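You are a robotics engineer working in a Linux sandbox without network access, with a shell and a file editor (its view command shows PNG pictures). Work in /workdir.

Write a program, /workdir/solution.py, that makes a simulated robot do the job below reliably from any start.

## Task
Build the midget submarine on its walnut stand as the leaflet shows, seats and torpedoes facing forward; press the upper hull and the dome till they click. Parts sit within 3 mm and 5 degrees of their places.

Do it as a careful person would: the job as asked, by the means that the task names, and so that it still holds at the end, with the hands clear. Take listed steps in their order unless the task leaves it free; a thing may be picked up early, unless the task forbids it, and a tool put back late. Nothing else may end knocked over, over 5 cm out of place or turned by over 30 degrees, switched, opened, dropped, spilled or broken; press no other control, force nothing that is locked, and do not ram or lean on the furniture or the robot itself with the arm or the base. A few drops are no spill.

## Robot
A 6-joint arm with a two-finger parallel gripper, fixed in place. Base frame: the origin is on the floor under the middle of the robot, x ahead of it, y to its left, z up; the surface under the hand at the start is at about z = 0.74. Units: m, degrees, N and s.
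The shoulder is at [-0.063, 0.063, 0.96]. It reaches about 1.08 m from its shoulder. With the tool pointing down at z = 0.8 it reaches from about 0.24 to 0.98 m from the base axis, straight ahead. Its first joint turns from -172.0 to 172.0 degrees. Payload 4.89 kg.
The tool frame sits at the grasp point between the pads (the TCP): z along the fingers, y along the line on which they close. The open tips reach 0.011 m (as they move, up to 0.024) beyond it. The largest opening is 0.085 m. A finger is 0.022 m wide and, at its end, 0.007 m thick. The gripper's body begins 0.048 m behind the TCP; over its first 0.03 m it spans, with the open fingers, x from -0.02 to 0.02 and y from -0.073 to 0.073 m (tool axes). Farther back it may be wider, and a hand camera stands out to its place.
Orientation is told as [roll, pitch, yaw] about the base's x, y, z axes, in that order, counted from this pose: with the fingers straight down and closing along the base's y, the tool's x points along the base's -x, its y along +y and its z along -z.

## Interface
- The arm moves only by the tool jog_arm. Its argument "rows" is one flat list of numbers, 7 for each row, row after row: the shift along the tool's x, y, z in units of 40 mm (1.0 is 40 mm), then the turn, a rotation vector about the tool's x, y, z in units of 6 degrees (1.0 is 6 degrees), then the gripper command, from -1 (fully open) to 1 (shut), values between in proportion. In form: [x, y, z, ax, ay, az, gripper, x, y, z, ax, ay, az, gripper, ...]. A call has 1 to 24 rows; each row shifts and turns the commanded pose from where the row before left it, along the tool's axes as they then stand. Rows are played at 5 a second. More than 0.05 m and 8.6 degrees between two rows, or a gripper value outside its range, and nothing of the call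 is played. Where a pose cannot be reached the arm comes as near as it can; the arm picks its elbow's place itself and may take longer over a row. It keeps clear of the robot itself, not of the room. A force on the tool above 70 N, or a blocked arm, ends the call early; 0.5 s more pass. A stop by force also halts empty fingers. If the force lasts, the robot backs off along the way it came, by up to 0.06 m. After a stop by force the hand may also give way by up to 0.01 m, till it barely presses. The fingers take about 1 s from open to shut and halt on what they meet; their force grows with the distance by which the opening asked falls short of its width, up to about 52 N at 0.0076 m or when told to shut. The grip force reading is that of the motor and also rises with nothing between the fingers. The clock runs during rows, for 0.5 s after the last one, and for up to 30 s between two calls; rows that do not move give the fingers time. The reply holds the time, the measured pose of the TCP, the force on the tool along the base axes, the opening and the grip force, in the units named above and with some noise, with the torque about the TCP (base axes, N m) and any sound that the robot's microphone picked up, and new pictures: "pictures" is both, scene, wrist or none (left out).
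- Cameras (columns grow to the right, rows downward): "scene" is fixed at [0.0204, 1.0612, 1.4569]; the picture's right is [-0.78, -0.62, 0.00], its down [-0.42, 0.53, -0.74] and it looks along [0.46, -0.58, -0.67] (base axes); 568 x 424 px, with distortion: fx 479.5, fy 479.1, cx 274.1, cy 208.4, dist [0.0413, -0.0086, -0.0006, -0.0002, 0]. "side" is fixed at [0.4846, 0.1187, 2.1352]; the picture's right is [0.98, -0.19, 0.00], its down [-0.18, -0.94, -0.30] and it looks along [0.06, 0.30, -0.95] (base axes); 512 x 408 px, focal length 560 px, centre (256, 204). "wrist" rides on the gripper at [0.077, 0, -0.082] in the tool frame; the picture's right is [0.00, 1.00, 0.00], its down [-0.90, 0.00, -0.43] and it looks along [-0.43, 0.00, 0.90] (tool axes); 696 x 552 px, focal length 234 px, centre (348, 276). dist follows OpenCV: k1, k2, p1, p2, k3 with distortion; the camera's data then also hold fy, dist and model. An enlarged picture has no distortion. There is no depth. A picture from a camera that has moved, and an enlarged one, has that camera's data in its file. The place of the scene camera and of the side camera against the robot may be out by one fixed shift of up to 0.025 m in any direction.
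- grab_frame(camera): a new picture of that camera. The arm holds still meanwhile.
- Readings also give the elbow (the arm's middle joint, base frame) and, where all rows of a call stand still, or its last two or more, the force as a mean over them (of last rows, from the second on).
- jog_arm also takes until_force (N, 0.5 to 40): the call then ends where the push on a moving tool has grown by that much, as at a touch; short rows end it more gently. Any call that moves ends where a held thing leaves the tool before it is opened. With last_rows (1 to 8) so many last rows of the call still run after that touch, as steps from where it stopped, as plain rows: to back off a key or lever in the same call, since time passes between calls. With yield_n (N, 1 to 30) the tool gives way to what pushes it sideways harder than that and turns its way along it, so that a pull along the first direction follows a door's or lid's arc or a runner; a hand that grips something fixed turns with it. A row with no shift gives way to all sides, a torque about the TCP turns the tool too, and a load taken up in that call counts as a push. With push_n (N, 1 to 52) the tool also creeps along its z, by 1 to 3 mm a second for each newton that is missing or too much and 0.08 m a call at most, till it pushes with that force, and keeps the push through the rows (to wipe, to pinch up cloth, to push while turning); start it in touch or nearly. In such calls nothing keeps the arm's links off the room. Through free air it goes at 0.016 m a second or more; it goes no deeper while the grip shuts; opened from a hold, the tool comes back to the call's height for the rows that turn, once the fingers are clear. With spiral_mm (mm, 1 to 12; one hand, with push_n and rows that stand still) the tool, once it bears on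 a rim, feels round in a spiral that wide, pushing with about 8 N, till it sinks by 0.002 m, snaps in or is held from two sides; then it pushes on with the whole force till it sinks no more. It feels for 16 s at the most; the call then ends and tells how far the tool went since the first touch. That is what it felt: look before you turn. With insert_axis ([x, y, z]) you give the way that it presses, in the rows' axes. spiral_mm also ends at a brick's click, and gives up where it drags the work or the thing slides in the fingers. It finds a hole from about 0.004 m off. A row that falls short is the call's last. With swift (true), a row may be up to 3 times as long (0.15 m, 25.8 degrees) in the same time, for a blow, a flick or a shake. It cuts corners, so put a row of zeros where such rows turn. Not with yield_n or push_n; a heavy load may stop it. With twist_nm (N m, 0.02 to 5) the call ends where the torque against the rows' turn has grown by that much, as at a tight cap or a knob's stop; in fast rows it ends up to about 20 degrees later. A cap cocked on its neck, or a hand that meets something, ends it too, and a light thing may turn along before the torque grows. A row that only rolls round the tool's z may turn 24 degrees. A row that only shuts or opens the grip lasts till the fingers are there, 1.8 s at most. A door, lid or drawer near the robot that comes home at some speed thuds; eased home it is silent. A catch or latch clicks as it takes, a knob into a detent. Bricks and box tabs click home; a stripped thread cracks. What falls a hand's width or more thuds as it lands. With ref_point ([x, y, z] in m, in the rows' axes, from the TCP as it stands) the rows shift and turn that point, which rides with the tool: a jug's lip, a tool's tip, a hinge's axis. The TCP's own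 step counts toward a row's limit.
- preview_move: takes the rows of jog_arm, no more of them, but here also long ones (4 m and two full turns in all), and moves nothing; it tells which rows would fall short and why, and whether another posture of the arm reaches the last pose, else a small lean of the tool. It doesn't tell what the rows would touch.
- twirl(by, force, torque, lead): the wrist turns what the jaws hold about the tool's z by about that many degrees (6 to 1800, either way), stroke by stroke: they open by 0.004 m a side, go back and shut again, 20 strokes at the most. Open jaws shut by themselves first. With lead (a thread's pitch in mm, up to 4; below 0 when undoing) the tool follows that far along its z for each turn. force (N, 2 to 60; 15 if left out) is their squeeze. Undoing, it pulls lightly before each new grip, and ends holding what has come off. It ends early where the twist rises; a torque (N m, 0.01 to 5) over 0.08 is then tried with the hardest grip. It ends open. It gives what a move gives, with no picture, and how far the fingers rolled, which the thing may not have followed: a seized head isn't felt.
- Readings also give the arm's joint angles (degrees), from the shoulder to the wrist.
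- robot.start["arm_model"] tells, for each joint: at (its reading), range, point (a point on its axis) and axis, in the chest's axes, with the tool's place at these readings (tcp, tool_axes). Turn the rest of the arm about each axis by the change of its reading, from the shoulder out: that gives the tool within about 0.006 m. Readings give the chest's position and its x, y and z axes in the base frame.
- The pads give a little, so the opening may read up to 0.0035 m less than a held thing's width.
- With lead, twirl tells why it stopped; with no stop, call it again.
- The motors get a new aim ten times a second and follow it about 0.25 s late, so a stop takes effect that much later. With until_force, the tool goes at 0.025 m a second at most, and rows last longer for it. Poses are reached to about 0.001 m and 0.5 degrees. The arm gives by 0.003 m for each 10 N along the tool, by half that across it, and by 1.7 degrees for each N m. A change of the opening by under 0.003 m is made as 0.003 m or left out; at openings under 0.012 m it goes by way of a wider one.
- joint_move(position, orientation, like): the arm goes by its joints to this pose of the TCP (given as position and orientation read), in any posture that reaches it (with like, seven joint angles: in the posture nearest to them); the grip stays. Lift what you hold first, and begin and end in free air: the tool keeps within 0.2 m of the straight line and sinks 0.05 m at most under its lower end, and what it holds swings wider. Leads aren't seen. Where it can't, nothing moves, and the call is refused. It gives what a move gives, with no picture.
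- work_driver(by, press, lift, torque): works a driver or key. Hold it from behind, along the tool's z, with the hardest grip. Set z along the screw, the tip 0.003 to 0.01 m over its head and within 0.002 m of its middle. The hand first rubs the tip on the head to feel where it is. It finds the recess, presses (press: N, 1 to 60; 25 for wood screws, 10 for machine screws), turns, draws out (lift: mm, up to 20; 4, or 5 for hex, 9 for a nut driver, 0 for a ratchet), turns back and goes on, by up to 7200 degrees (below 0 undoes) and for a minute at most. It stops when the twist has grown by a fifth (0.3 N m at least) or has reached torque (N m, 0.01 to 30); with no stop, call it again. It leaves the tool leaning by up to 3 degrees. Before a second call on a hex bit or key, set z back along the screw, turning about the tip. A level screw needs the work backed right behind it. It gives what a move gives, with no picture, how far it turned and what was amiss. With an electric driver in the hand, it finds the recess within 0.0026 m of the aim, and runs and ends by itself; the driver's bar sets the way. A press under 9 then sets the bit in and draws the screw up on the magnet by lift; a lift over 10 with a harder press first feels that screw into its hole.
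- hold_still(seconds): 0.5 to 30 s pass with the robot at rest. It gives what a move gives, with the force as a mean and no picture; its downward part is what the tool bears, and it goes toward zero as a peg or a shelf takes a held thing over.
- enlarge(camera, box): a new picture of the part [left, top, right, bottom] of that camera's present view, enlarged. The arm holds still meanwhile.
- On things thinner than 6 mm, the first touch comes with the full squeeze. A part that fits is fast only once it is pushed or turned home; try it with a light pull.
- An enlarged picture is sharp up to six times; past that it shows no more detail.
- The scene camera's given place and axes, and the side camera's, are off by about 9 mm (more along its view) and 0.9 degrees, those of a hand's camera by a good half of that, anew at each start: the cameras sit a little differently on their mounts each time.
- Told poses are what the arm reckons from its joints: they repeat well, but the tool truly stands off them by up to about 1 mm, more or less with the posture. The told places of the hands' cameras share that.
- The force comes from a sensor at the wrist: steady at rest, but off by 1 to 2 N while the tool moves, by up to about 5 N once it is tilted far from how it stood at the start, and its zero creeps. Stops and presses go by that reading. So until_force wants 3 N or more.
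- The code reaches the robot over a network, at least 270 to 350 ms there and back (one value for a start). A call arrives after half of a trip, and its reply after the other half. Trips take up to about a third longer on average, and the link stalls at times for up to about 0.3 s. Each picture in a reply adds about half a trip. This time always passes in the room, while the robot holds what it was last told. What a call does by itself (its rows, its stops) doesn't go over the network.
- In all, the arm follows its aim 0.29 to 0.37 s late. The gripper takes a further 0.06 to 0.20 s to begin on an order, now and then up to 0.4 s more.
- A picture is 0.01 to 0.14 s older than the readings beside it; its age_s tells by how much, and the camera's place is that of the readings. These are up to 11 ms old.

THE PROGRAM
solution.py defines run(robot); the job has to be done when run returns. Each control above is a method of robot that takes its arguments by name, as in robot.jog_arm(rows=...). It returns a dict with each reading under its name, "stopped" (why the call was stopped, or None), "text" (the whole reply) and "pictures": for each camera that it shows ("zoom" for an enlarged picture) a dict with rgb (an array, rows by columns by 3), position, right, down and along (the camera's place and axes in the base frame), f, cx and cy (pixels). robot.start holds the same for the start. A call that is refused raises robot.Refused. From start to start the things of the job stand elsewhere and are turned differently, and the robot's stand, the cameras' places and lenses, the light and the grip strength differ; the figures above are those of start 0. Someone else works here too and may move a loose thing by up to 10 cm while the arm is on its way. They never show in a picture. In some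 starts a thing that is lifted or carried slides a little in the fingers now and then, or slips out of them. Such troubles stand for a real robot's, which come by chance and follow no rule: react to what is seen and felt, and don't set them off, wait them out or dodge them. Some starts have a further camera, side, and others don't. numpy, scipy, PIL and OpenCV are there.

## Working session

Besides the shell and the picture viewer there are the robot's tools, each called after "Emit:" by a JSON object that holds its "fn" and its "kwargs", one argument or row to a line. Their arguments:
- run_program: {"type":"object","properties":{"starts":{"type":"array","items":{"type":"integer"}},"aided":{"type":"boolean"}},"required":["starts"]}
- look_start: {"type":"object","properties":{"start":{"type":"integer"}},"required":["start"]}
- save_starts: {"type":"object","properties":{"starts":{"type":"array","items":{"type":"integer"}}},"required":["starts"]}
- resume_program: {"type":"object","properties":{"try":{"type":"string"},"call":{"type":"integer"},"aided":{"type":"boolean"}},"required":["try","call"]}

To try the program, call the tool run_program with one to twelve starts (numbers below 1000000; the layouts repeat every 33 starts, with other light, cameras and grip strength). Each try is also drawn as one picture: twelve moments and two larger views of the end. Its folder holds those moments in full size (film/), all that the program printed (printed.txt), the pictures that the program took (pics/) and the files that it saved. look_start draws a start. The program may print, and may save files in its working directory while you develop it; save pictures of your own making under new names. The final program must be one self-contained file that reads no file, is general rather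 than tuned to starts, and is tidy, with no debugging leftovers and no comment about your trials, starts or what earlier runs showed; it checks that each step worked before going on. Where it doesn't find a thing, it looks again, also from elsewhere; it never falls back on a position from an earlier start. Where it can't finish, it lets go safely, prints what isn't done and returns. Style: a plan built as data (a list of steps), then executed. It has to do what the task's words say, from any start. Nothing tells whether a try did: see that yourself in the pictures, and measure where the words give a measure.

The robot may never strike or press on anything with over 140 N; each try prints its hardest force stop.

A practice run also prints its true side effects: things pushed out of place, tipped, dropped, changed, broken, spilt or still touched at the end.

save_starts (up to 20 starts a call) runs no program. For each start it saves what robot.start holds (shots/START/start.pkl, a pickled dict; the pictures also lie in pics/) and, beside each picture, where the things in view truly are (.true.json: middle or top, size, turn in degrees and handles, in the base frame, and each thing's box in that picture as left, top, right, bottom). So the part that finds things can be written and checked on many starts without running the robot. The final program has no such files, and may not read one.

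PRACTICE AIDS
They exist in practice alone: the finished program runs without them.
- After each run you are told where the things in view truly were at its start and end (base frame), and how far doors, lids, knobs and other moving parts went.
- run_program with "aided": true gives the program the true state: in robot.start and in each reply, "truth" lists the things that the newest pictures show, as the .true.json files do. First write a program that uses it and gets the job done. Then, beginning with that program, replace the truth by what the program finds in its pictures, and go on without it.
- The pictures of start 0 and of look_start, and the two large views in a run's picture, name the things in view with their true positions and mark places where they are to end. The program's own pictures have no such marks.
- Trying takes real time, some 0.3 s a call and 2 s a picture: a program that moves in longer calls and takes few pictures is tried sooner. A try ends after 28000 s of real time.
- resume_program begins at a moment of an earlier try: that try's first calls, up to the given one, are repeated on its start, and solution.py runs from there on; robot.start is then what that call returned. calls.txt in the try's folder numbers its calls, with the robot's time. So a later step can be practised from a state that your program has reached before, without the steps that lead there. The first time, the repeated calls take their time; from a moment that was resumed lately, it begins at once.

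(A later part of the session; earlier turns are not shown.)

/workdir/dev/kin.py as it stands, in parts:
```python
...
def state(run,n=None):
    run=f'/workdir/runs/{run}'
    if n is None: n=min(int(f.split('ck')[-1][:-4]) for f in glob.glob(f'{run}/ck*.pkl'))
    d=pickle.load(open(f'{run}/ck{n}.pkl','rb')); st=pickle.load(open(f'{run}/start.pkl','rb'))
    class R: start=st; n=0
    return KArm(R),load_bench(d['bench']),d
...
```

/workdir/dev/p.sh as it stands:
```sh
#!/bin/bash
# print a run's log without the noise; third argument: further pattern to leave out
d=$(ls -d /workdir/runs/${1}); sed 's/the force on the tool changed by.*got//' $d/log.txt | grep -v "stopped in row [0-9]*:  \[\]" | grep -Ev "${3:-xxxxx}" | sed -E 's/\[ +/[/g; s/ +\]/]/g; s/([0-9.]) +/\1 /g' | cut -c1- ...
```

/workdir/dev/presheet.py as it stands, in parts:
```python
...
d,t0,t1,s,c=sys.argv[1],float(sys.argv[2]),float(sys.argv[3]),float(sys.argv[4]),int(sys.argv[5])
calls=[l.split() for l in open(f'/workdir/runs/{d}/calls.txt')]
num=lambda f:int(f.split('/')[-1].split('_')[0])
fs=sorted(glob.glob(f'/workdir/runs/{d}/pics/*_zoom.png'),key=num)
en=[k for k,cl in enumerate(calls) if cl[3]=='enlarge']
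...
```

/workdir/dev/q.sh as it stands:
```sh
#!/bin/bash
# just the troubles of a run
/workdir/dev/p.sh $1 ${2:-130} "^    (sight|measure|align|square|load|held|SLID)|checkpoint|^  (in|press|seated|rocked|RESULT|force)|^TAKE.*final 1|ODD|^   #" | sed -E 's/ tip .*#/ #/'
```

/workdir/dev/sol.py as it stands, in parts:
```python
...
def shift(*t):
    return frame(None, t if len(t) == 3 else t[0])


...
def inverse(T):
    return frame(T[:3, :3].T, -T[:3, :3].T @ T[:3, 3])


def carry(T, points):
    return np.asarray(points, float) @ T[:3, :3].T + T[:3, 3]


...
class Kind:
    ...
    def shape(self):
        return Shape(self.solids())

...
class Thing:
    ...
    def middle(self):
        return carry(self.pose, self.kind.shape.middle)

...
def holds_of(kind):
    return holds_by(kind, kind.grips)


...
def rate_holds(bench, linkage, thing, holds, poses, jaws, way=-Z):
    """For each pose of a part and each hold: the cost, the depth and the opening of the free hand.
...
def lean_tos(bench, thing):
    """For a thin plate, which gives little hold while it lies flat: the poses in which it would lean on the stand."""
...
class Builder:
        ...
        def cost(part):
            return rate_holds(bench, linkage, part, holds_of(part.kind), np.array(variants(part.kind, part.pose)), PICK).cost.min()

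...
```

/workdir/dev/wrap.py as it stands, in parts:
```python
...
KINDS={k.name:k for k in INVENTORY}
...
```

Emit:
{"fn": "run_program", "kwargs": {
  "starts": [3353,3349,3352,3346,3341,3344,3347,3339]
}}

```text
start 3353: the program ran to its end; ended at 2235 s after 908 calls; force stops 0; side effects: none; picture: runs/034_start3353/film.png
truly, at the start (base frame, m): lower hull middle [0.199, 0.529, 0.77], turned -45.0 degrees; blue electric motor middle [0.283, 0.587, 0.764], turned 19.0 degrees; green diesel engine middle [0.313, 0.635, 0.764], turned 80.0 degrees; cream bulkhead middle [0.341, 0.758, 0.766], turned -45.0 degrees; crew seat middle [0.352, 0.692, 0.764], turned 94.0 degrees; red battery bank middle [0.146, 0.72, 0.762], turned -76.0 degrees; cream bulkhead middle [0.291, 0.808, 0.766], turned -45.0 degrees; crew seat middle [0.209, 0.704, 0.764], turned -8.0 degrees; red battery bank middle [0.232, 0.872, 0.753], turned 51.0 degrees; conning tower middle [0.563, 0.351, 0.769], turned -127.0 degrees; silver periscope middle [0.673, 0.32, 0.785], turned -45.0 degrees; black air mast middle [0.59, 0.234, 0.772], turned -96.0 degrees; bow casing middle [0.67, 0.161, 0.749], turned -142.0 degrees; tail fin middle [0.649, 0.366, 0.767], turned 24.0 degrees; ring propeller middle [0.554, 0.257, 0.764], turned 154.0 degrees; red-nosed torpedo middle [0.443, 0.656, 0.765], turned -45.0 degrees
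truly, at the end (base frame, m): lower hull middle [0.44, 0.507, 0.807], turned -45.0 degrees; blue electric motor middle [0.396, 0.552, 0.823], turned -45.0 degrees; green diesel engine middle [0.419, 0.528, 0.823], turned 135.0 degrees; cream bulkhead middle [0.213, 0.678, 0.752], turned -134.0 degrees; crew seat middle [0.447, 0.5, 0.823], turned -45.0 degrees; red battery bank middle [0.49, 0.456, 0.822], turned -45.0 degrees; cream bulkhead middle [0.292, 0.808, 0.766], turned -45.0 degrees; crew seat middle [0.464, 0.482, 0.823], turned -45.0 degrees; red battery bank middle [0.512, 0.434, 0.821], turned -45.0 degrees; conning tower middle [0.563, 0.351, 0.769], turned -127.0 degrees; silver periscope middle [0.673, 0.32, 0.785], turned -45.0 degrees; black air mast middle [0.591, 0.234, 0.772], turned -96.0 degrees; bow casing middle [0.67, 0.161, 0.749], turned -142.0 degrees; tail fin middle [0.649, 0.366, 0.767], turned 24.0 degrees; ring propeller middle [0.554, 0.257, 0.764], turned 154.0 degrees; red-nosed torpedo middle [0.443, 0.656, 0.765], turned -45.0 degrees

start 3349: the program ran to its end; ended at 2404 s after 994 calls; force stops 1, the hardest at 70 N; side effects: none; picture: runs/034_start3349/film.png
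truly, at the start (base frame, m): lower hull middle [0.175, 0.559, 0.77], turned -43.0 degrees; blue electric motor middle [0.363, 0.421, 0.764], turned -79.0 degrees; green diesel engine middle [0.315, 0.642, 0.764], turned 81.0 degrees; cream bulkhead middle [0.412, 0.687, 0.766], turned -45.0 degrees; crew seat middle [0.322, 0.33, 0.764], turned 97.0 degrees; red battery bank middle [0.241, 0.692, 0.762], turned 139.0 degrees; cream bulkhead middle [0.362, 0.737, 0.766], turned -45.0 degrees; crew seat middle [0.441, 0.747, 0.751], turned 29.0 degrees; red battery bank middle [0.371, 0.701, 0.762], turned 50.0 degrees; conning tower middle [0.751, 0.191, 0.769], turned 132.0 degrees; silver periscope middle [0.744, 0.249, 0.785], turned -45.0 degrees; black air mast middle [0.602, 0.256, 0.772], turned 135.0 degrees; bow casing middle [0.675, 0.269, 0.756], turned 157.0 degrees; tail fin middle [0.672, 0.108, 0.767], turned 161.0 degrees; ring propeller middle [0.721, 0.31, 0.764], turned 0.0 degrees; red-nosed torpedo middle [0.513, 0.586, 0.765], turned -45.0 degrees
truly, at the end (base frame, m): lower hull middle [0.51, 0.437, 0.807], turned -45.0 degrees; blue electric motor middle [0.465, 0.481, 0.823], turned -45.0 degrees; green diesel engine middle [0.489, 0.459, 0.823], turned 135.0 degrees; cream bulkhead middle [0.299, 0.633, 0.752], turned -157.0 degrees; crew seat middle [0.517, 0.431, 0.823], turned -45.0 degrees; red battery bank middle [0.583, 0.366, 0.821], turned 135.0 degrees; cream bulkhead middle [0.362, 0.737, 0.766], turned -45.0 degrees; crew seat middle [0.535, 0.413, 0.823], turned -44.0 degrees; red battery bank middle [0.561, 0.387, 0.822], turned 135.0 degrees; conning tower middle [0.751, 0.191, 0.769], turned 132.0 degrees; silver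 periscope middle [0.744, 0.249, 0.785], turned -45.0 degrees; black air mast middle [0.652, 0.204, 0.756], turned 170.0 degrees; bow casing middle [0.676, 0.269, 0.756], turned 157.0 degrees; tail fin middle [0.673, 0.108, 0.767], turned 161.0 degrees; ring propeller middle [0.721, 0.31, 0.764], turned 0.0 degrees; red-nosed torpedo middle [0.513, 0.586, 0.765], turned -46.0 degrees

start 3352: the program ran to its end; ended at 1914 s after 723 calls; force stops 0; side effects: none; picture: runs/034_start3352/film.png
truly, at the start (base frame, m): lower hull middle [0.376, 0.494, 0.77], turned -45.0 degrees; blue electric motor middle [0.325, 0.673, 0.764], turned -130.0 degrees; green diesel engine middle [0.408, 0.688, 0.764], turned -162.0 degrees; cream bulkhead middle [0.518, 0.723, 0.766], turned -45.0 degrees; crew seat middle [0.384, 0.735, 0.764], turned 32.0 degrees; red battery bank middle [0.524, 0.785, 0.753], turned -35.0 degrees; cream bulkhead middle [0.468, 0.772, 0.766], turned -45.0 degrees; crew seat middle [0.479, 0.592, 0.764], turned 109.0 degrees; red battery bank middle [0.532, 0.647, 0.762], turned -64.0 degrees; conning tower middle [0.765, 0.37, 0.769], turned 49.0 degrees; silver periscope middle [0.85, 0.284, 0.785], turned -45.0 degrees; black air mast middle [0.878, 0.374, 0.772], turned 68.0 degrees; bow casing middle [0.888, 0.193, 0.756], turned 139.0 degrees; tail fin middle [0.973, 0.255, 0.761], turned -8.0 degrees; ring propeller middle [0.938, 0.301, 0.764], turned 132.0 degrees; red-nosed torpedo middle [0.619, 0.621, 0.765], turned -45.0 degrees
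truly, at the end (base frame, m): lower hull middle [0.614, 0.47, 0.807], turned -45.0 degrees; blue electric motor middle [0.57, 0.514, 0.823], turned -45.0 degrees; green diesel engine middle [0.593, 0.491, 0.823], turned 135.0 degrees; cream bulkhead middle [0.334, 0.621, 0.752], turned -132.0 degrees; crew seat middle [0.639, 0.445, 0.823], turned -45.0 degrees; red battery bank middle [0.686, 0.398, 0.821], turned -45.0 degrees; cream bulkhead middle [0.468, 0.772, 0.766], turned -45.0 degrees; crew seat middle [0.622, 0.463, 0.823], turned -45.0 degrees; red battery bank middle [0.665, 0.419, 0.822], turned -45.0 degrees; conning tower middle [0.765, 0.37, 0.769], turned 49.0 degrees; silver periscope middle [0.85, 0.284, 0.785], turned -45.0 degrees; black air mast middle [0.878, 0.374, 0.772], turned 68.0 degrees; bow casing middle [0.889, 0.193, 0.756], turned 137.0 degrees; tail fin middle [0.974, 0.255, 0.761], turned -7.0 degrees; ring propeller middle [0.938, 0.301, 0.764], turned 132.0 degrees; red-nosed torpedo middle [0.62, 0.621, 0.765], turned -45.0 degrees

start 3346: the program ran to its end; ended at 1876 s after 856 calls; force stops 0; side effects: none; picture: runs/034_start3346/film.png
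truly, at the start (base frame, m): lower hull middle [0.235, 0.564, 0.77], turned -45.0 degrees; blue electric motor middle [0.364, 0.643, 0.764], turned -21.0 degrees; green diesel engine middle [0.243, 0.813, 0.764], turned -50.0 degrees; cream bulkhead middle [0.376, 0.793, 0.766], turned -45.0 degrees; crew seat middle [0.424, 0.454, 0.764], turned -38.0 degrees; red battery bank middle [0.298, 0.863, 0.762], turned -14.0 degrees; cream bulkhead middle [0.327, 0.843, 0.766], turned -45.0 degrees; crew seat middle [0.411, 0.696, 0.764], turned -133.0 degrees; red battery bank middle [0.33, 0.68, 0.762], turned 164.0 degrees; conning tower middle [0.601, 0.285, 0.769], turned -45.0 degrees; silver periscope middle [0.709, 0.355, 0.785], turned -45.0 degrees; black air mast middle [0.572, 0.373, 0.772], turned 136.0 degrees; bow casing middle [0.781, 0.301, 0.756], turned -77.0 degrees; tail fin middle [0.705, 0.416, 0.767], turned -134.0 degrees; ring propeller middle [0.472, 0.411, 0.764], turned 18.0 degrees; red-nosed torpedo middle [0.478, 0.692, 0.765], turned -45.0 degrees
truly, at the end (base frame, m): lower hull middle [0.475, 0.541, 0.807], turned -44.0 degrees; blue electric motor middle [0.291, 0.635, 0.762], turned 19.0 degrees; green diesel engine middle [0.243, 0.813, 0.764], turned -50.0 degrees; cream bulkhead middle [0.376, 0.793, 0.766], turned -45.0 degrees; crew seat middle [0.424, 0.454, 0.764], turned -38.0 degrees; red battery bank middle [0.298, 0.863, 0.762], turned -14.0 degrees; cream bulkhead middle [0.327, 0.843, 0.766], turned -45.0 degrees; crew seat middle [0.411, 0.697, 0.764], turned -133.0 degrees; red battery bank middle [0.27, 0.687, 0.762], turned 162.0 degrees; conning tower middle [0.602, 0.285, 0.769], turned -45.0 degrees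; silver periscope middle [0.709, 0.355, 0.785], turned -45.0 degrees; black air mast middle [0.572, 0.373, 0.772], turned 136.0 degrees; bow casing middle [0.781, 0.301, 0.756], turned -77.0 degrees; tail fin middle [0.705, 0.417, 0.767], turned -134.0 degrees; ring propeller middle [0.472, 0.411, 0.764], turned 18.0 degrees; red-nosed torpedo middle [0.478, 0.692, 0.765], turned -45.0 degrees

start 3341: the program ran to its end; ended at 2373 s after 980 calls; force stops 0; side effects: none; picture: runs/034_start3341/film.png
truly, at the start (base frame, m): lower hull middle [0.199, 0.529, 0.77], turned -45.0 degrees; blue electric motor middle [0.275, 0.606, 0.764], turned -103.0 degrees; green diesel engine middle [0.225, 0.675, 0.764], turned -9.0 degrees; cream bulkhead middle [0.341, 0.758, 0.766], turned -45.0 degrees; crew seat middle [0.558, 0.489, 0.764], turned -151.0 degrees; red battery bank middle [0.257, 0.767, 0.762], turned 33.0 degrees; cream bulkhead middle [0.291, 0.808, 0.766], turned -45.0 degrees; crew seat middle [0.147, 0.734, 0.764], turned -33.0 degrees; red battery bank middle [0.338, 0.646, 0.762], turned 58.0 degrees; conning tower middle [0.566, 0.25, 0.769], turned -45.0 degrees; silver periscope middle [0.673, 0.32, 0.785], turned -45.0 degrees; black air mast middle [0.708, 0.344, 0.772], turned -168.0 degrees; bow casing middle [0.569, 0.328, 0.756], turned 169.0 degrees; tail fin middle [0.524, 0.354, 0.767], turned 50.0 degrees; ring propeller middle [0.597, 0.407, 0.764], turned -94.0 degrees; red-nosed torpedo middle [0.443, 0.656, 0.765], turned -45.0 degrees
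truly, at the end (base frame, m): lower hull middle [0.439, 0.506, 0.807], turned -45.0 degrees; blue electric motor middle [0.395, 0.551, 0.823], turned -45.0 degrees; green diesel engine middle [0.418, 0.527, 0.823], turned 135.0 degrees; cream bulkhead middle [0.435, 0.511, 0.825], turned -45.0 degrees; crew seat middle [0.446, 0.5, 0.823], turned -45.0 degrees; red battery bank middle [0.512, 0.435, 0.821], turned -45.0 degrees; cream bulkhead middle [0.476, 0.47, 0.825], turned -45.0 degrees; crew seat middle [0.464, 0.482, 0.823], turned -45.0 degrees; red battery bank middle [0.49, 0.456, 0.822], turned 135.0 degrees; conning tower middle [0.453, 0.493, 0.867], turned -45.0 degrees; silver periscope middle [0.473, 0.474, 0.901], turned -20.0 degrees; black air mast middle [0.433, 0.514, 0.888], turned -167.0 degrees; bow casing middle [0.511, 0.436, 0.855], turned -45.0 degrees; tail fin middle [0.35, 0.596, 0.856], turned -45.0 degrees; ring propeller middle [0.324, 0.621, 0.818], turned 135.0 degrees; red-nosed torpedo middle [0.419, 0.46, 0.806], turned -45.0 degrees

start 3344: the program ran to its end; ended at 1744 s after 696 calls; force stops 0; side effects: none; picture: runs/034_start3344/film.png
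truly, at the start (base frame, m): lower hull middle [0.27, 0.6, 0.77], turned -45.0 degrees; blue electric motor middle [0.416, 0.765, 0.764], turned 10.0 degrees; green diesel engine middle [0.37, 0.786, 0.764], turned 36.0 degrees; cream bulkhead middle [0.412, 0.829, 0.766], turned -45.0 degrees; crew seat middle [0.271, 0.912, 0.751], turned -67.0 degrees; red battery bank middle [0.38, 0.672, 0.762], turned -21.0 degrees; cream bulkhead middle [0.362, 0.878, 0.766], turned -45.0 degrees; crew seat middle [0.347, 0.954, 0.758], turned 172.0 degrees; red battery bank middle [0.272, 0.757, 0.762], turned 82.0 degrees; conning tower middle [0.637, 0.321, 0.769], turned -45.0 degrees; silver periscope middle [0.744, 0.39, 0.785], turned -45.0 degrees; black air mast middle [0.677, 0.469, 0.772], turned 138.0 degrees; bow casing middle [0.682, 0.36, 0.756], turned -45.0 degrees; tail fin middle [0.823, 0.372, 0.767], turned -157.0 degrees; ring propeller middle [0.47, 0.466, 0.764], turned 30.0 degrees; red-nosed torpedo middle [0.513, 0.727, 0.765], turned -45.0 degrees
truly, at the end (base frame, m): lower hull middle [0.51, 0.578, 0.807], turned -45.0 degrees; blue electric motor middle [0.465, 0.622, 0.823], turned -45.0 degrees; green diesel engine middle [0.488, 0.599, 0.823], turned -45.0 degrees; cream bulkhead middle [0.181, 0.691, 0.752], turned -130.0 degrees; crew seat middle [0.517, 0.571, 0.823], turned -45.0 degrees; red battery bank middle [0.56, 0.528, 0.822], turned -45.0 degrees; cream bulkhead middle [0.362, 0.878, 0.766], turned -45.0 degrees; crew seat middle [0.535, 0.553, 0.823], turned -45.0 degrees; red battery bank middle [0.582, 0.506, 0.821], turned -45.0 degrees; conning tower middle [0.637, 0.321, 0.769], turned -45.0 degrees; silver periscope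 middle [0.744, 0.39, 0.785], turned -45.0 degrees; black air mast middle [0.677, 0.469, 0.772], turned 138.0 degrees; bow casing middle [0.682, 0.36, 0.756], turned -45.0 degrees; tail fin middle [0.823, 0.372, 0.767], turned -157.0 degrees; ring propeller middle [0.47, 0.466, 0.764], turned 30.0 degrees; red-nosed torpedo middle [0.513, 0.727, 0.765], turned -45.0 degrees

start 3347: the program ran to its end; ended at 1965 s after 817 calls; force stops 0; side effects: none; picture: runs/034_start3347/film.png
truly, at the start (base frame, m): lower hull middle [0.27, 0.6, 0.77], turned -45.0 degrees; blue electric motor middle [0.382, 0.704, 0.764], turned 62.0 degrees; green diesel engine middle [0.297, 0.717, 0.764], turned -57.0 degrees; cream bulkhead middle [0.412, 0.829, 0.766], turned -45.0 degrees; crew seat middle [0.278, 0.858, 0.764], turned -56.0 degrees; red battery bank middle [0.385, 0.849, 0.762], turned -50.0 degrees; cream bulkhead middle [0.362, 0.878, 0.766], turned -45.0 degrees; crew seat middle [0.307, 0.888, 0.764], turned 39.0 degrees; red battery bank middle [0.202, 0.836, 0.754], turned 113.0 degrees; conning tower middle [0.637, 0.321, 0.769], turned -45.0 degrees; silver periscope middle [0.744, 0.39, 0.785], turned -45.0 degrees; black air mast middle [0.825, 0.407, 0.772], turned -63.0 degrees; bow casing middle [0.712, 0.238, 0.756], turned -176.0 degrees; tail fin middle [0.602, 0.4, 0.767], turned -31.0 degrees; ring propeller middle [0.786, 0.487, 0.764], turned 144.0 degrees; red-nosed torpedo middle [0.513, 0.727, 0.765], turned -45.0 degrees
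truly, at the end (base frame, m): lower hull middle [0.51, 0.577, 0.807], turned -45.0 degrees; blue electric motor middle [0.466, 0.622, 0.823], turned 135.0 degrees; green diesel engine middle [0.489, 0.599, 0.823], turned -45.0 degrees; cream bulkhead middle [0.506, 0.582, 0.825], turned -45.0 degrees; crew seat middle [0.518, 0.57, 0.823], turned -44.0 degrees; red battery bank middle [0.561, 0.527, 0.822], turned -45.0 degrees; cream bulkhead middle [0.547, 0.541, 0.825], turned -45.0 degrees; crew seat middle [0.535, 0.553, 0.823], turned -45.0 degrees; red battery bank middle [0.582, 0.506, 0.821], turned -45.0 degrees; conning tower middle [0.523, 0.564, 0.867], turned -45.0 degrees; silver periscope middle [0.543, 0.545, 0.901], turned -45.0 degrees; black air mast middle [0.503, 0.585, 0.888], turned -63.0 degrees; bow casing middle [0.582, 0.507, 0.855], turned -45.0 degrees; tail fin middle [0.42, 0.666, 0.856], turned -45.0 degrees; ring propeller middle [0.394, 0.692, 0.818], turned 135.0 degrees; red-nosed torpedo middle [0.49, 0.531, 0.806], turned -45.0 degrees

start 3339: the program ran to its end; ended at 2235 s after 955 calls; force stops 0; side effects: none; picture: runs/034_start3339/film.png
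truly, at the start (base frame, m): lower hull middle [0.27, 0.6, 0.77], turned -45.0 degrees; blue electric motor middle [0.415, 0.746, 0.764], turned 40.0 degrees; green diesel engine middle [0.313, 0.899, 0.764], turned 93.0 degrees; cream bulkhead middle [0.412, 0.829, 0.766], turned -45.0 degrees; crew seat middle [0.281, 0.829, 0.764], turned -166.0 degrees; red battery bank middle [0.313, 0.701, 0.762], turned 79.0 degrees; cream bulkhead middle [0.362, 0.878, 0.766], turned -45.0 degrees; crew seat middle [0.326, 0.762, 0.764], turned 130.0 degrees; red battery bank middle [0.188, 0.827, 0.753], turned 18.0 degrees; conning tower middle [0.67, 0.324, 0.769], turned -83.0 degrees; silver periscope middle [0.744, 0.39, 0.785], turned -45.0 degrees; black air mast middle [0.503, 0.261, 0.762], turned 113.0 degrees; bow casing middle [0.704, 0.215, 0.755], turned 136.0 degrees; tail fin middle [0.803, 0.419, 0.767], turned 76.0 degrees; ring propeller middle [0.706, 0.434, 0.764], turned 149.0 degrees; red-nosed torpedo middle [0.513, 0.727, 0.765], turned -45.0 degrees
truly, at the end (base frame, m): lower hull middle [0.509, 0.575, 0.807], turned -45.0 degrees; blue electric motor middle [0.464, 0.62, 0.823], turned -45.0 degrees; green diesel engine middle [0.488, 0.596, 0.823], turned 135.0 degrees; cream bulkhead middle [0.505, 0.579, 0.825], turned -45.0 degrees; crew seat middle [0.534, 0.55, 0.823], turned -45.0 degrees; red battery bank middle [0.56, 0.525, 0.822], turned 135.0 degrees; cream bulkhead middle [0.546, 0.539, 0.825], turned -45.0 degrees; crew seat middle [0.516, 0.569, 0.823], turned -45.0 degrees; red battery bank middle [0.582, 0.504, 0.821], turned -45.0 degrees; conning tower middle [0.523, 0.562, 0.867], turned -45.0 degrees; silver periscope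 middle [0.542, 0.543, 0.901], turned -50.0 degrees; black air mast middle [0.503, 0.583, 0.888], turned 113.0 degrees; bow casing middle [0.581, 0.504, 0.855], turned -45.0 degrees; tail fin middle [0.419, 0.665, 0.856], turned -44.0 degrees; ring propeller middle [0.394, 0.69, 0.818], turned 135.0 degrees; red-nosed torpedo middle [0.49, 0.528, 0.806], turned -45.0 degrees
```

```bash
cd /workdir; for s in 3353 3352 3344; do echo "=== $s"; dev/q.sh 034_start$s 150 | sed -n '/DROP bulk/,$p' | grep -v "stock taken" | head -40; done
```

```text
=== 3353
DROP bulkhead at [-135. 93. 141.] #629
aft bulkhead: it slipped out of the fingers
    seek bulkhead 0.87 [-103. 112. 2.] tilt 89
TAKE bulkhead final 0 cost 54.1 w 31.9 open 42/42 tilt 0>0 #692 t=1537
aft bulkhead: the fingers did not close on it
    seek bulkhead 0.88 [-107. 112. 2.] tilt 89
TAKE bulkhead final 0 cost 56.2 w 31.9 open 42/42 tilt 0>0 #762 t=1713
TAKE bulkhead final 0 cost 42.2 w 39.0 open 49/49 tilt 44>29 #782 t=1788
TAKE bulkhead final 0 cost 43.4 w 39.0 open 49/49 tilt 44>29 #810 t=1886
TAKE bulkhead final 0 cost 42.3 w 39.0 open 49/49 tilt 44>29 #839 t=1993
TAKE bulkhead final 0 cost 42.1 w 39.0 open 49/49 tilt 44>29 #868 t=2088
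TAKE bulkhead final 0 cost 42.2 w 39.0 open 49/49 tilt 44>29 #896 t=2180
Not done: aft bulkhead, fore bulkhead, upper hull, tail fin, bow casing, conning tower, air mast, periscope, dome, propeller, port torpedo, starboard 
=== 3352
DROP bulkhead at [-95. 77. 141.] #493
aft bulkhead: it slipped out of the fingers
    seek bulkhead 0.79 [-96. 117. 2.] tilt 89
TAKE bulkhead final 0 cost 54.0 w 31.9 open 42/42 tilt 0>0 #550 t=1281
TAKE bulkhead final 0 cost 42.2 w 39.0 open 49/49 tilt 44>29 #571 t=1363
TAKE bulkhead final 0 cost 42.0 w 39.0 open 49/49 tilt 44>29 #598 t=1454
TAKE bulkhead final 0 cost 42.6 w 39.0 open 49/49 tilt 44>29 #625 t=1549
TAKE bulkhead final 0 cost 43.0 w 39.0 open 49/49 tilt 44>29 #652 t=1644
TAKE bulkhead final 0 cost 43.2 w 39.0 open 49/49 tilt 44>29 #681 t=1747
TAKE bulkhead final 0 cost 42.0 w 39.0 open 49/49 tilt 44>29 #710 t=1848
Not done: aft bulkhead, fore bulkhead, upper hull, tail fin, bow casing, conning tower, air mast, periscope, dome, propeller, port torpedo, starboard 
=== 3344
DROP bulkhead at [-95. 77. 141.] #462
aft bulkhead: it slipped out of the fingers
    seek bulkhead 0.78 [-73. 112. 3.] tilt 89
TAKE bulkhead final 0 cost 54.8 w 31.9 open 42/42 tilt 0>0 #523 t=1146
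TAKE bulkhead final 0 cost 42.4 w 39.0 open 49/49 tilt 44>29 #544 t=1223
TAKE bulkhead final 0 cost 42.5 w 39.0 open 49/49 tilt 44>29 #571 t=1309
TAKE bulkhead final 0 cost 42.2 w 39.0 open 49/49 tilt 44>29 #598 t=1395
TAKE bulkhead final 0 cost 44.3 w 39.0 open 49/49 tilt 44>29 #625 t=1481
TAKE bulkhead final 0 cost 42.2 w 39.0 open 49/49 tilt 44>29 #654 t=1583
TAKE bulkhead final 0 cost 44.6 w 39.0 open 49/49 tilt 44>29 #683 t=1683
Not done: aft bulkhead, fore bulkhead, upper hull, tail fin, bow casing, conning tower, air mast, periscope, dome, propeller, port torpedo, starboard 
```

```bash
cd /workdir; for s in 3341 3347 3339; do echo "=== $s"; dev/q.sh 034_start$s 120 | grep -v "stock taken" | head -24; done; ls runs/034_start3344/ck*| tr '\n' ' ' | sed 's/runs.034_start3344.//g'; grep -n "def bulkhead" -A10 src/20_kit.py; cat dev/t22.py
```

```text
=== 3341
DROP nameplate at [38. -26. 60.] #72
nameplate: it slipped out of the fingers
    seek nameplate 0.81 [73. -38. 12.] tilt 0
DROP engine at [-158. 25. 140.] #215
engine: it slipped out of the fingers
    seek engine 0.75 [-151. -63. 17.] tilt 89
    seek seat 0.73 [89. 114. 15.] tilt 0
TAKE engine final 0 cost 9.8 w 25.2 open 35/35 tilt 0>0 #276 t=588
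DROP battery at [7. 46. 138.] #329
aft battery: it slipped out of the fingers
    seek battery 0.87 [28. 62. 82.] tilt 179
    seek propeller 0.70 [173. 85. 13.] tilt 4
TAKE battery final 0 cost 14.2 w 25.2 open 35/35 tilt 45>44 #389 t=867
DROP battery at [-208. 81. 139.] #440
fore battery: it slipped out of the fingers
    seek battery 0.76 [-267. 107. 13.] tilt 89
TAKE battery final 0 cost 15.3 w 27.2 open 37/37 tilt 0>0 #503 t=1145
TAKE battery final 0 cost 9.6 w 27.2 open 37/37 tilt 44>44 #523 t=1206
TAKE dome final 0 cost 18.0 w 21.8 open 32/32 tilt 15>59 #846 t=2000
The submarine is built.
=== 3347
DROP motor at [-180. 29. 115.] #131
motor: it slipped out of the fingers
    seek motor 0.91 [-189. 31. 15.] tilt 0
TAKE battery final 0 cost 9.7 w 25.2 open 35/35 tilt 0>0 #266 t=596
DROP bulkhead at [-215. 131. 141.] #371
aft bulkhead: it slipped out of the fingers
    seek bulkhead 0.92 [-250. 150. 24.] tilt 0
DROP upper hull at [126. -75. 142.] #493
upper hull: it slipped out of the fingers
    seek upper hull 0.47 [145. -89. 22.] tilt 0
    seek conning tower 0.91 [268. -29. 19.] tilt 0
The submarine is built.
=== 3339
DROP nameplate at [112. -52. 60.] #72
nameplate: it slipped out of the fingers
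    seek nameplate 0.72 [150. -64. 12.] tilt 0
TAKE battery final 0 cost 14.8 w 27.2 open 37/37 tilt 0>0 #269 t=598
TAKE battery final 0 cost 9.6 w 27.2 open 37/37 tilt 44>44 #290 t=660
DROP battery at [-51. -39. 138.] #314
fore battery: it slipped out of the fingers
    seek battery 0.77 [-39. -112. 13.] tilt 90
TAKE battery final 0 cost 10.4 w 27.2 open 37/37 tilt 44>45 #375 t=852
DROP seat at [-179. 51. 139.] #454
fore seat: it slipped out of the fingers
    seek seat 0.67 [-141. 106. 14.] tilt 0
DROP bulkhead at [-175. 114. 141.] #544
aft bulkhead: it slipped out of the fingers
    seek bulkhead 0.82 [-194. 19. 16.] tilt 0
The submarine is built.
ck116.pkl ck142.pkl ck178.pkl ck206.pkl ck229.pkl ck258.pkl ck323.pkl ck355.pkl ck374.pkl ck405.pkl ck425.pkl ck452.pkl ck515.pkl ck535.pkl ck555.pkl ck582.pkl ck609.pkl ck61.pkl ck637.pkl ck666.pkl 71:def bulkhead():
72-    yield Solid(np.r_[box(2.15, 12.6, (1, 12.35)), box(1.35, 11.8, (0, 0))], "cream")
73-    yield Solid(rod(X, 2.15, 19.5, (0, 0, 12.35), 10, (0, 180)), "cream")
74-
75-
76-def mast():
77-    yield Solid(lathe(Z, [(0, 2.3), (1, 2.85), (13.9, 2.85)], sides=16), "black")
78-    yield Solid(rod(Z, (13.9, 36), 4.92), "black")
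79-    yield Solid(lathe(Z, [(36, 8), (40, 8), (44, 4)]), "black")
80-
81-
"""every kind on every footing at a random spot: dry run of the step. python t22.py seed kinds..."""
from kin import *
import mc,sol
def groups(kind):
    out=[]
    for d,m in sorted(kind.footings,key=lambda f:-f[1]):
        key=lambda v:v if kind.axle is None else np.array([v@kind.axle,np.sqrt(max(1-(v@kind.axle)**2,0)),0])
        if m>2.5 and not any(angle(key(tw[:3,:3]@d),key(o))<20 for o,_ in out for tw in kind.twins): out.append((d,m))
    return out
def case(i,kind,down,m):
    rng=np.random.default_rng(i); runs=('029_start3300','029_start3302','029_start3306','029_start3322','029_start3326','030_start3311','030_start3324'); run=rng.choice(runs)
    for n in mc.cks(run):
        arm,bench,d=state(run,n); step=next((s for s in PLAN if s.label not in (d['extra'] or {})),None)
        if step.kind is kind: break
    part=min([t for t in bench.things if t.kind is kind and not t.carrier],key=lambda t:apart(t.pose,bench.one(step.carrier).pose@shift(step.place))[0]); k=bench.things.index(part)
    for _ in range(3000):
        xy=rng.uniform((-330,-160),(330,160)); P=bench.mat@shift(*xy,((kind.outermost-kind.shape.middle)@down).max()+.05)@turn(Z,rng.uniform(0,360))@swing(down,-Z)@shift(-kind.shape.middle)
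        if bench.clearance(carry(P,kind.coarse_skin)*(1,1,0)+(bench.mat[2,3]+9)*Z,9,part).min()>5: break
    def edit(b):
        b.things[k].pose=P
        for t in [t for t in b.things if t.kind is kind and not t.carrier and t is not b.things[k]]: t.kind=Kind('x',kind.solids)
    print(i,kind.name,down.round(2),'m%d'%m,xy.round(),end=' '); PL=sol.PLAN[:]; sol.PLAN[:]=PL[:len(d['extra'] or {})+1]; dry(run,n,0,edit); sol.PLAN[:]=PL; sys.stdout.flush()
if __name__=='__main__':
  seed=int(sys.argv[1])
  for name in sys.argv[2:]:
    kind=next(k for k in INVENTORY if name in k.name)
    for down,m in groups(kind): seed+=1; case(seed,kind,down,m)
```

```bash
cd /workdir; for s in 3346 3349; do echo "=== $s"; dev/q.sh 034_start$s 170 | grep -v "stock taken" | head -34; done
```

```text
=== 3346
DROP nameplate at [150. -65. 85.] #72
nameplate: it slipped out of the fingers
    seek nameplate 0.76 [150. -66. 12.] tilt 0
lower hull: it does not sit in its place
    seek battery 0.95 [-255. -1. 14.] tilt 0
DROP motor at [-108. 33. 115.] #335
motor: it slipped out of the fingers
    seek motor 0.82 [-204. -22. 12.] tilt 90
motor: the motor has shifted in the fingers
motor: the motor has shifted in the fingers
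motor: the motor has shifted in the fingers
motor: the motor has shifted in the fingers
motor: the motor has shifted in the fingers
motor: the motor has shifted in the fingers
motor: the motor has shifted in the fingers
Not done: motor, engine, aft battery, fore battery, aft seat, fore seat, aft bulkhead, fore bulkhead, upper hull, tail fin, bow casing, conning tower, air mast, periscope
=== 3349
DROP nameplate at [112. -52. 60.] #73
nameplate: it slipped out of the fingers
    seek nameplate 0.86 [133. -36. 2.] tilt 88
TAKE nameplate final 0 cost 27.6 w 23.4 open 28/33 tilt 0>0 #125 t=242
nameplate: the fingers met something on their way
TAKE nameplate final 0 cost 3.6 w 70.9 open 81/-1 tilt 3>-1 #185 t=383
nameplate: the fingers did not close on it
    seek nameplate 0.71 [146. -33. 2.] tilt 85
TAKE nameplate final 0 cost 6.1 w 71.0 open 81/-1 tilt 3>-1 #243 t=488
nameplate: the fingers did not close on it
    seek air mast 0.76 [190. 24. 6.] tilt 82
TAKE nameplate final 0 cost 29.6 w 23.4 open 28/33 tilt 0>0 #304 t=608
nameplate: the fingers did not close on it
    seek nameplate 0.79 [148. -38. 2.] tilt 88
TAKE nameplate final 0 cost 23.6 w 70.0 open 80/80 tilt 29>35 #365 t=758
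TAKE air mast final 0 cost 40.3 w 16.0 open 26/26 tilt 22>44 #417 t=920
aft battery: the battery is not where it was
    seek battery 1.05 [-303. 47. 14.] tilt 0
    seek air mast 0.73 [256. -22. 7.] tilt 82
TAKE seat final 0 cost 12.0 w 25.2 open 35/35 tilt 0>1 #673 t=1521
DROP bulkhead at [-94. 76. 141.] #725
aft bulkhead: it slipped out of the fingers
    seek bulkhead 0.82 [-83. 109. 2.] tilt 89
TAKE bulkhead final 0 cost 3.8 w 33.1 open 43/-1 tilt 0>-1 #787 t=1795
aft bulkhead: the fingers did not close on it
    seek bulkhead 0.85 [-65. 109. 2.] tilt 89
TAKE bulkhead final 0 cost 4.9 w 34.9 open 45/-1 tilt 0>-1 #856 t=1938
TAKE bulkhead final 0 cost 43.3 w 39.0 open 49/49 tilt 29>29 #877 t=1996
TAKE bulkhead final 0 cost 44.6 w 39.0 open 49/49 tilt 0>45 #906 t=2092
TAKE bulkhead final 0 cost 43.2 w 39.0 open 49/49 tilt 29>29 #934 t=2187
TAKE bulkhead final 0 cost 44.7 w 39.0 open 49/49 tilt 0>45 #962 t=2277
TAKE bulkhead final 0 cost 46.5 w 39.0 open 49/49 tilt 29>29 #982 t=2350
Not done: aft bulkhead, fore bulkhead, upper hull, tail fin, bow casing, conning tower, air mast, periscope, dome, propeller, port torpedo, starboard torpedo.
```

```bash
cd /workdir; dev/p.sh 034_start3346 220 | sed -n '/DROP motor/,$p' | grep -E "TAKE|held|load|SLID|RESULT|measure|shifted" | head -22; python dev/presheet.py 034_start3346 820 1250 0.36 8 2 > /tmp/o.txt; cat > dev/t24.py <<'E'
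from kin import *
arm,bench,d=state(sys.argv[1],int(sys.argv[2])); kind=KINDS[sys.argv[3]]
part=min([t for t in bench.things if t.kind is kind and not t.carrier],key=lambda t:t.middle[2]); holds=holds_of(kind); L=arm.linkage
step=next(s for s in PLAN if s.kind is kind); place=bench.one(step.carrier).pose@shift(step.place); goals=np.array([place@t for t in kind.twins])
take=rate_holds(bench,L,part,holds,part.pose[None],PICK).cost[0]; put=rate_holds(bench,L,part,holds,goals,RELEASE).cost.min(0)
print('take',take.min(),np.isfinite(take).sum(),'put',put.min(),np.isfinite(put).sum())
for h in np.argsort(take)[:10]: print('  ',holds.width[h],holds.frames[h][:3,2].round(2),holds.frames[h][:3,0].round(2),take[h].round(1),put[h].round(1))
for p in lean_tos(bench,part):
    r=rate_holds(bench,L,part,holds,p[None],PICK_ANEW).cost[0]; print(carry(inverse(bench.one(STAND).pose),carry(p,kind.shape.middle)).round(),'lay',(take+r).min().round(1),'on',(r+put).min().round(1),r.min())
E
cd dev; OMP_NUM_THREADS=1 python t24.py 034_start3344 555 bulkhead
```

```text
    measure lower hull #386: t[-0.41 -0.49 -0.02] r[0.22 -0.07 0.07] sup 0.71 len 2505
  RESULT nameplate square t[-0.09 0.13 0.13] r[-0. -0. -0.02] 0.93/132
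    measure motor #394: t[0. -0. 0.] r[0. -0.01 -0.] sup 0.74 len 303
TAKE motor final 1 cost 12.3 w 21.1 open 31/27 tilt 14>74 tip [8. 0. 26.] axis [0. 1. 0.] #394 t=827
    held: op 20.9 f 42.6
    load #403 t[-0.07 0.06 -0.05] r[-0. 0.11 -0.] 0.20/122 | t[-0.1 0.03 -0.08] r[-0.05 0.2 -0.06] 0.21/123 | t[-3.98 0.12 -1.12] r[0.01 8.33 -0.01] 0.26/121 |
motor: the motor has shifted in the fingers
    load #405 t[0.03 0.12 0.14] r[-0. 0.01 0.] 0.74/121 | t[-0.42 0.11 0.01] r[-0. 0.02 0.01] 0.73/123 | t[-0.43 0.11 0.01] r[-0.01 0.02 0.] 0.73/122 |
    measure lower hull #459: t[0. 0.11 0.1] r[0.06 -0.02 0.03] sup 0.71 len 2555
  RESULT nameplate square t[-0.05 0.18 0.23] r[-0. -0. 0.11] 0.89/132
    measure motor #467: t[0. -0. 0.] r[-0.01 -0.01 -0.01] sup 0.74 len 321
TAKE motor final 1 cost 12.3 w 21.1 open 31/27 tilt 14>74 tip [8. 0. 26.] axis [0. 1. 0.] #467 t=993
    held: op 20.9 f 42.3
    load #476 t[0. 0.17 -0.01] r[0. -0.01 -0.] 0.03/121 | t[-0.02 0.05 2.46] r[0.02 0.01 -0.01] 0.09/119 | t[-1.25 -0.07 2.1] r[-0.02 2.67 0.01] 0.10/121 |
motor: the motor has shifted in the fingers
    load #478 t[-0.06 0.1 -0.12] r[-0.04 0.06 -0.] 0.67/119 | t[0.21 -0.07 -0.02] r[-0.73 0.02 -0.08] 0.73/122 | t[0.25 -0.02 -0.01] r[-0.57 0.01 -0.08] 0.71/120 |
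    measure lower hull #535: t[0.04 0.1 -0.1] r[-0.01 0. -0.08] sup 0.72 len 2547
  RESULT nameplate square t[-0.09 0.29 0.11] r[-0. -0. -0.07] 0.93/127
    measure motor #543: t[0. -0. -0.] r[0. 0. -0.] sup 0.75 len 304
TAKE motor final 1 cost 12.6 w 21.1 open 31/27 tilt 14>74 tip [8.2 0. 26.] axis [0. 1. 0.] #543 t=1160
    held: op 20.9 f 42.7
    load #552 t[-0.07 0.04 -0.43] r[-0. -0.06 -0.] 0.22/122 | t[-0.04 0.04 -0.55] r[0.01 0.09 -0.] 0.21/122 | t[-6.63 0.11 -1.93] r[0.13 13.94 0.06] 0.33/123 |
take 3.861063590425557e-06 83 put 0.25000599419341835 24
   39.0 [-0.26  0.   -0.97] [ 0.97  0.   -0.26] 0.0 1.6
   39.0 [-0.26  0.   -0.97] [-0.97  0.    0.26] 0.0 1.6
   39.0 [ 0.  0. -1.] [-1.  0. -0.] 0.2 0.3
   39.0 [ 0.  0. -1.] [1. 0. 0.] 0.2 0.3
   39.0 [-0.5   0.   -0.87] [-0.87  0.    0.5 ] 0.2 inf
   39.0 [-0.5   0.   -0.87] [ 0.87  0.   -0.5 ] 0.2 inf
   39.0 [-0.26  0.   -0.97] [ 0.97  0.   -0.26] 0.3 inf
   39.0 [-0.26  0.   -0.97] [-0.97  0.    0.26] 0.3 inf
   39.0 [-0.26  0.   -0.97] [ 0.97  0.   -0.26] 0.3 0.8
   39.0 [-0.26  0.   -0.97] [-0.97  0.    0.26] 0.3 0.8
[-90. -25.  15.] lay 3.9 on inf 0.4165047266313602
[-90. -25.  15.] lay 0.9 on inf 0.41650472663136084
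[-90.  88.  15.] lay 2.4 on inf 1.2237364964256148
[-90.  88.  15.] lay inf on inf 1.2237364964256165
[ 90. -25.  15.] lay inf on inf 0.7566254736736742
[ 90. -25.  15.] lay 1.9 on inf 0.7566254736736729
[90. 88. 15.] lay inf on inf inf
[90. 88. 15.] lay inf on inf inf
```

View /tmp/a.png

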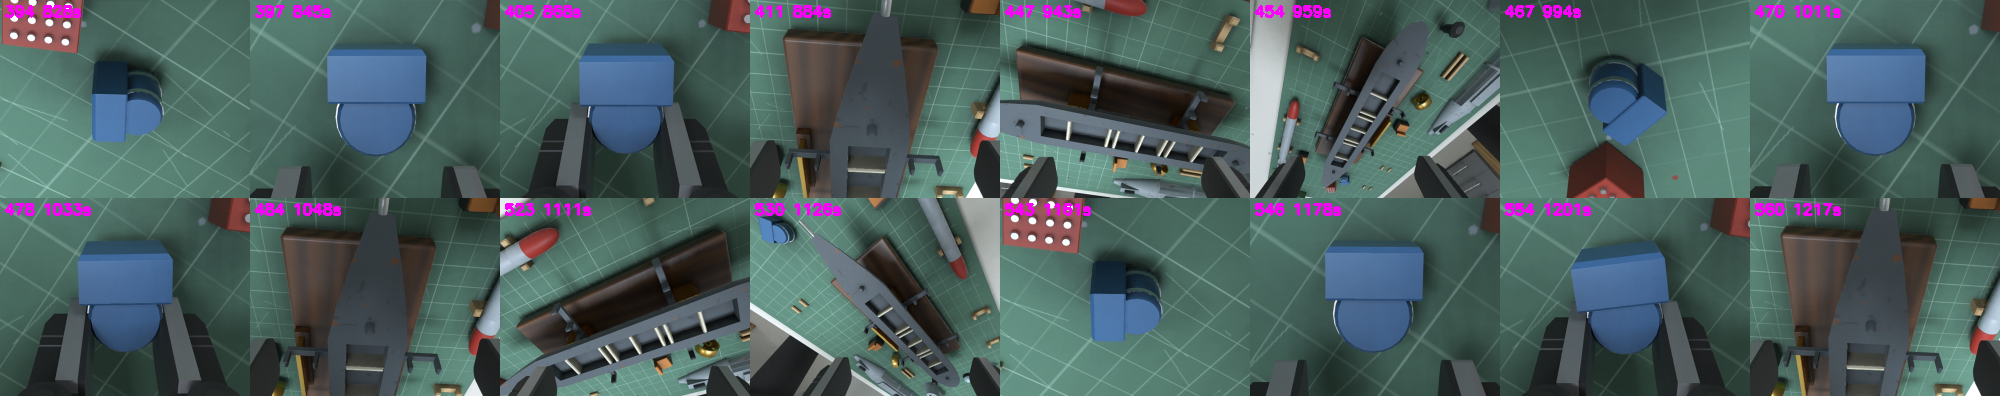

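```bash
cd /workdir; cat > dev/bycall.py <<'E'
"""pictures by call number: bycall.py rundir scale cols call..."""
import sys,glob,cv2,numpy as np
d,s,c=sys.argv[1],float(sys.argv[2]),int(sys.argv[3])
calls=[l.split() for l in open(f'/workdir/runs/{d}/calls.txt')]
num=lambda f:int(f.split('/')[-1].split('_')[0])
fs=sorted(glob.glob(f'/workdir/runs/{d}/pics/*_zoom.png'),key=num); en=[int(cl[0]) for cl in calls if cl[3]=='enlarge']; m=dict(zip(en[::-1],fs[::-1]))
ims=[]
for k in map(int,sys.argv[4:]):
    im=cv2.resize(cv2.imread(m[k]),(int(696*s),int(552*s)),interpolation=cv2.INTER_AREA); cv2.putText(im,str(k),(4,16),0,.5,(255,0,255),2); ims.append(im)
while len(ims)%c: ims.append(ims[0]*0)
cv2.imwrite('/tmp/a.png',np.vstack([np.hstack(ims[i:i+c]) for i in range(0,len(ims),c)]))
E
python dev/bycall.py 034_start3346 0.7 3 403 476 552; cd dev; cat >> t24.py <<'E'
for h in np.flatnonzero(np.isfinite(put)): print('put',holds.width[h],holds.frames[h][:3,2].round(2),holds.frames[h][:3,0].round(2),holds.frames[h][:3,3].round(),put[h].round(1),[rate_holds(bench,L,part,holds,p[None],PICK_ANEW).cost[0,h].round(1).item() for p in lean_tos(bench,part)])
E
OMP_NUM_THREADS=1 python t24.py 034_start3344 515 bulkhead
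```

```text
take 3.467637397588916 1 put 0.25000599419341835 24
   31.85 [-1.  0. -0.] [-0. -1.  0.] 3.5 inf
   31.85 [-0.87 -0.5   0.  ] [ 0.5  -0.87  0.  ] inf inf
   31.85 [-0.87 -0.5   0.  ] [ 0.5  -0.87  0.  ] inf inf
   31.85 [-0.87 -0.5   0.  ] [ 0.5  -0.87  0.  ] inf inf
   31.85 [-0.87 -0.5   0.  ] [-0.5   0.87  0.  ] inf inf
   31.85 [-0.87 -0.5   0.  ] [-0.5   0.87  0.  ] inf inf
   31.85 [-0.87 -0.5   0.  ] [-0.5   0.87  0.  ] inf inf
   31.85 [-0.71 -0.71  0.  ] [ 0.71 -0.71  0.  ] inf inf
   31.85 [-0.71 -0.71  0.  ] [ 0.71 -0.71  0.  ] inf inf
   31.85 [-1.  0. -0.] [0. 1. 0.] inf inf
[-90. -25.  15.] lay inf on inf 0.4165047266313602
[-90. -25.  15.] lay inf on inf 0.41650472663136084
[-90.  88.  15.] lay inf on inf 1.2237364964256148
[-90.  88.  15.] lay inf on inf 1.2237364964256165
[ 90. -25.  15.] lay inf on inf 0.7566254736736742
[ 90. -25.  15.] lay inf on inf 0.7566254736736729
[90. 88. 15.] lay inf on inf inf
[90. 88. 15.] lay inf on inf inf
put 39.0 [ 0.87  0.   -0.5 ] [0.5  0.   0.87] [ 5.  0. 24.] 4.9 [inf, inf, inf, inf, inf, inf, inf, inf]
put 39.0 [ 0.71  0.   -0.71] [-0.71  0.   -0.71] [ 7.  0. 22.] 3.1 [inf, inf, inf, inf, inf, inf, inf, inf]
put 39.0 [ 0.71  0.   -0.71] [0.71 0.   0.71] [ 7.  0. 22.] 3.1 [inf, inf, inf, inf, inf, inf, inf, inf]
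put 39.0 [ 0.5   0.   -0.87] [-0.87  0.   -0.5 ] [ 8.  0. 20.] 1.6 [inf, inf, inf, inf, inf, inf, inf, inf]
put 39.0 [ 0.5   0.   -0.87] [0.87 0.   0.5 ] [ 8.  0. 20.] 1.6 [inf, inf, inf, inf, inf, inf, inf, inf]
put 39.0 [ 0.26  0.   -0.97] [-0.97  0.   -0.26] [-0.  0. 16.] 1.6 [inf, inf, inf, inf, inf, inf, inf, inf]
put 39.0 [ 0.26  0.   -0.97] [-0.97  0.   -0.26] [ 9.  0. 18.] 0.8 [inf, inf, inf, inf, inf, inf, inf, inf]
put 39.0 [ 0.26  0.   -0.97] [0.97 0.   0.26] [-0.  0. 16.] 1.6 [inf, inf, inf, inf, inf, inf, inf, inf]
put 39.0 [ 0.26  0.   -0.97] [0.97 0.   0.26] [ 9.  0. 18.] 0.8 [inf, inf, inf, inf, inf, inf, inf, inf]
put 39.0 [ 0.  0. -1.] [-1.  0. -0.] [-0.  0. 16.] 0.3 [inf, inf, inf, inf, inf, inf, inf, inf]
put 39.0 [ 0.  0. -1.] [-1.  0. -0.] [ 9.  0. 16.] 0.6 [inf, inf, inf, inf, inf, inf, inf, inf]
put 39.0 [ 0.  0. -1.] [-1.  0. -0.] [-9.  0. 15.] 0.6 [inf, inf, inf, inf, inf, inf, inf, inf]
put 39.0 [ 0.  0. -1.] [1. 0. 0.] [-0.  0. 16.] 0.3 [inf, inf, inf, inf, inf, inf, inf, inf]
put 39.0 [ 0.  0. -1.] [1. 0. 0.] [-9. -0. 15.] 0.6 [inf, inf, inf, inf, inf, inf, inf, inf]
put 39.0 [ 0.  0. -1.] [1. 0. 0.] [ 9.  0. 16.] 0.6 [inf, inf, inf, inf, inf, inf, inf, inf]
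put 39.0 [-0.26  0.   -0.97] [-0.97  0.    0.26] [-0.  0. 16.] 1.6 [inf, inf, inf, inf, inf, inf, inf, inf]
put 39.0 [-0.26  0.   -0.97] [-0.97  0.    0.26] [-9.  0. 18.] 0.8 [inf, inf, inf, inf, inf, inf, inf, inf]
put 39.0 [-0.26  0.   -0.97] [ 0.97  0.   -0.26] [-0.  0. 16.] 1.6 [inf, inf, inf, inf, inf, inf, inf, inf]
put 39.0 [-0.26  0.   -0.97] [ 0.97  0.   -0.26] [-9. -0. 18.] 0.8 [inf, inf, inf, inf, inf, inf, inf, inf]
put 39.0 [-0.5   0.   -0.87] [-0.87  0.    0.5 ] [-8.  0. 20.] 1.6 [inf, inf, inf, inf, inf, inf, inf, inf]
put 39.0 [-0.5   0.   -0.87] [ 0.87  0.   -0.5 ] [-8. -0. 20.] 1.6 [inf, inf, inf, inf, inf, inf, inf, inf]
put 39.0 [-0.71  0.   -0.71] [-0.71  0.    0.71] [-7.  0. 22.] 3.1 [inf, inf, inf, inf, inf, inf, inf, inf]
put 39.0 [-0.71  0.   -0.71] [ 0.71  0.   -0.71] [-7. -0. 22.] 3.1 [inf, inf, inf, inf, inf, inf, inf, inf]
put 39.0 [-0.87  0.   -0.5 ] [-0.5   0.    0.87] [-5.  0. 24.] 4.9 [inf, inf, inf, inf, inf, inf, inf, inf]
```

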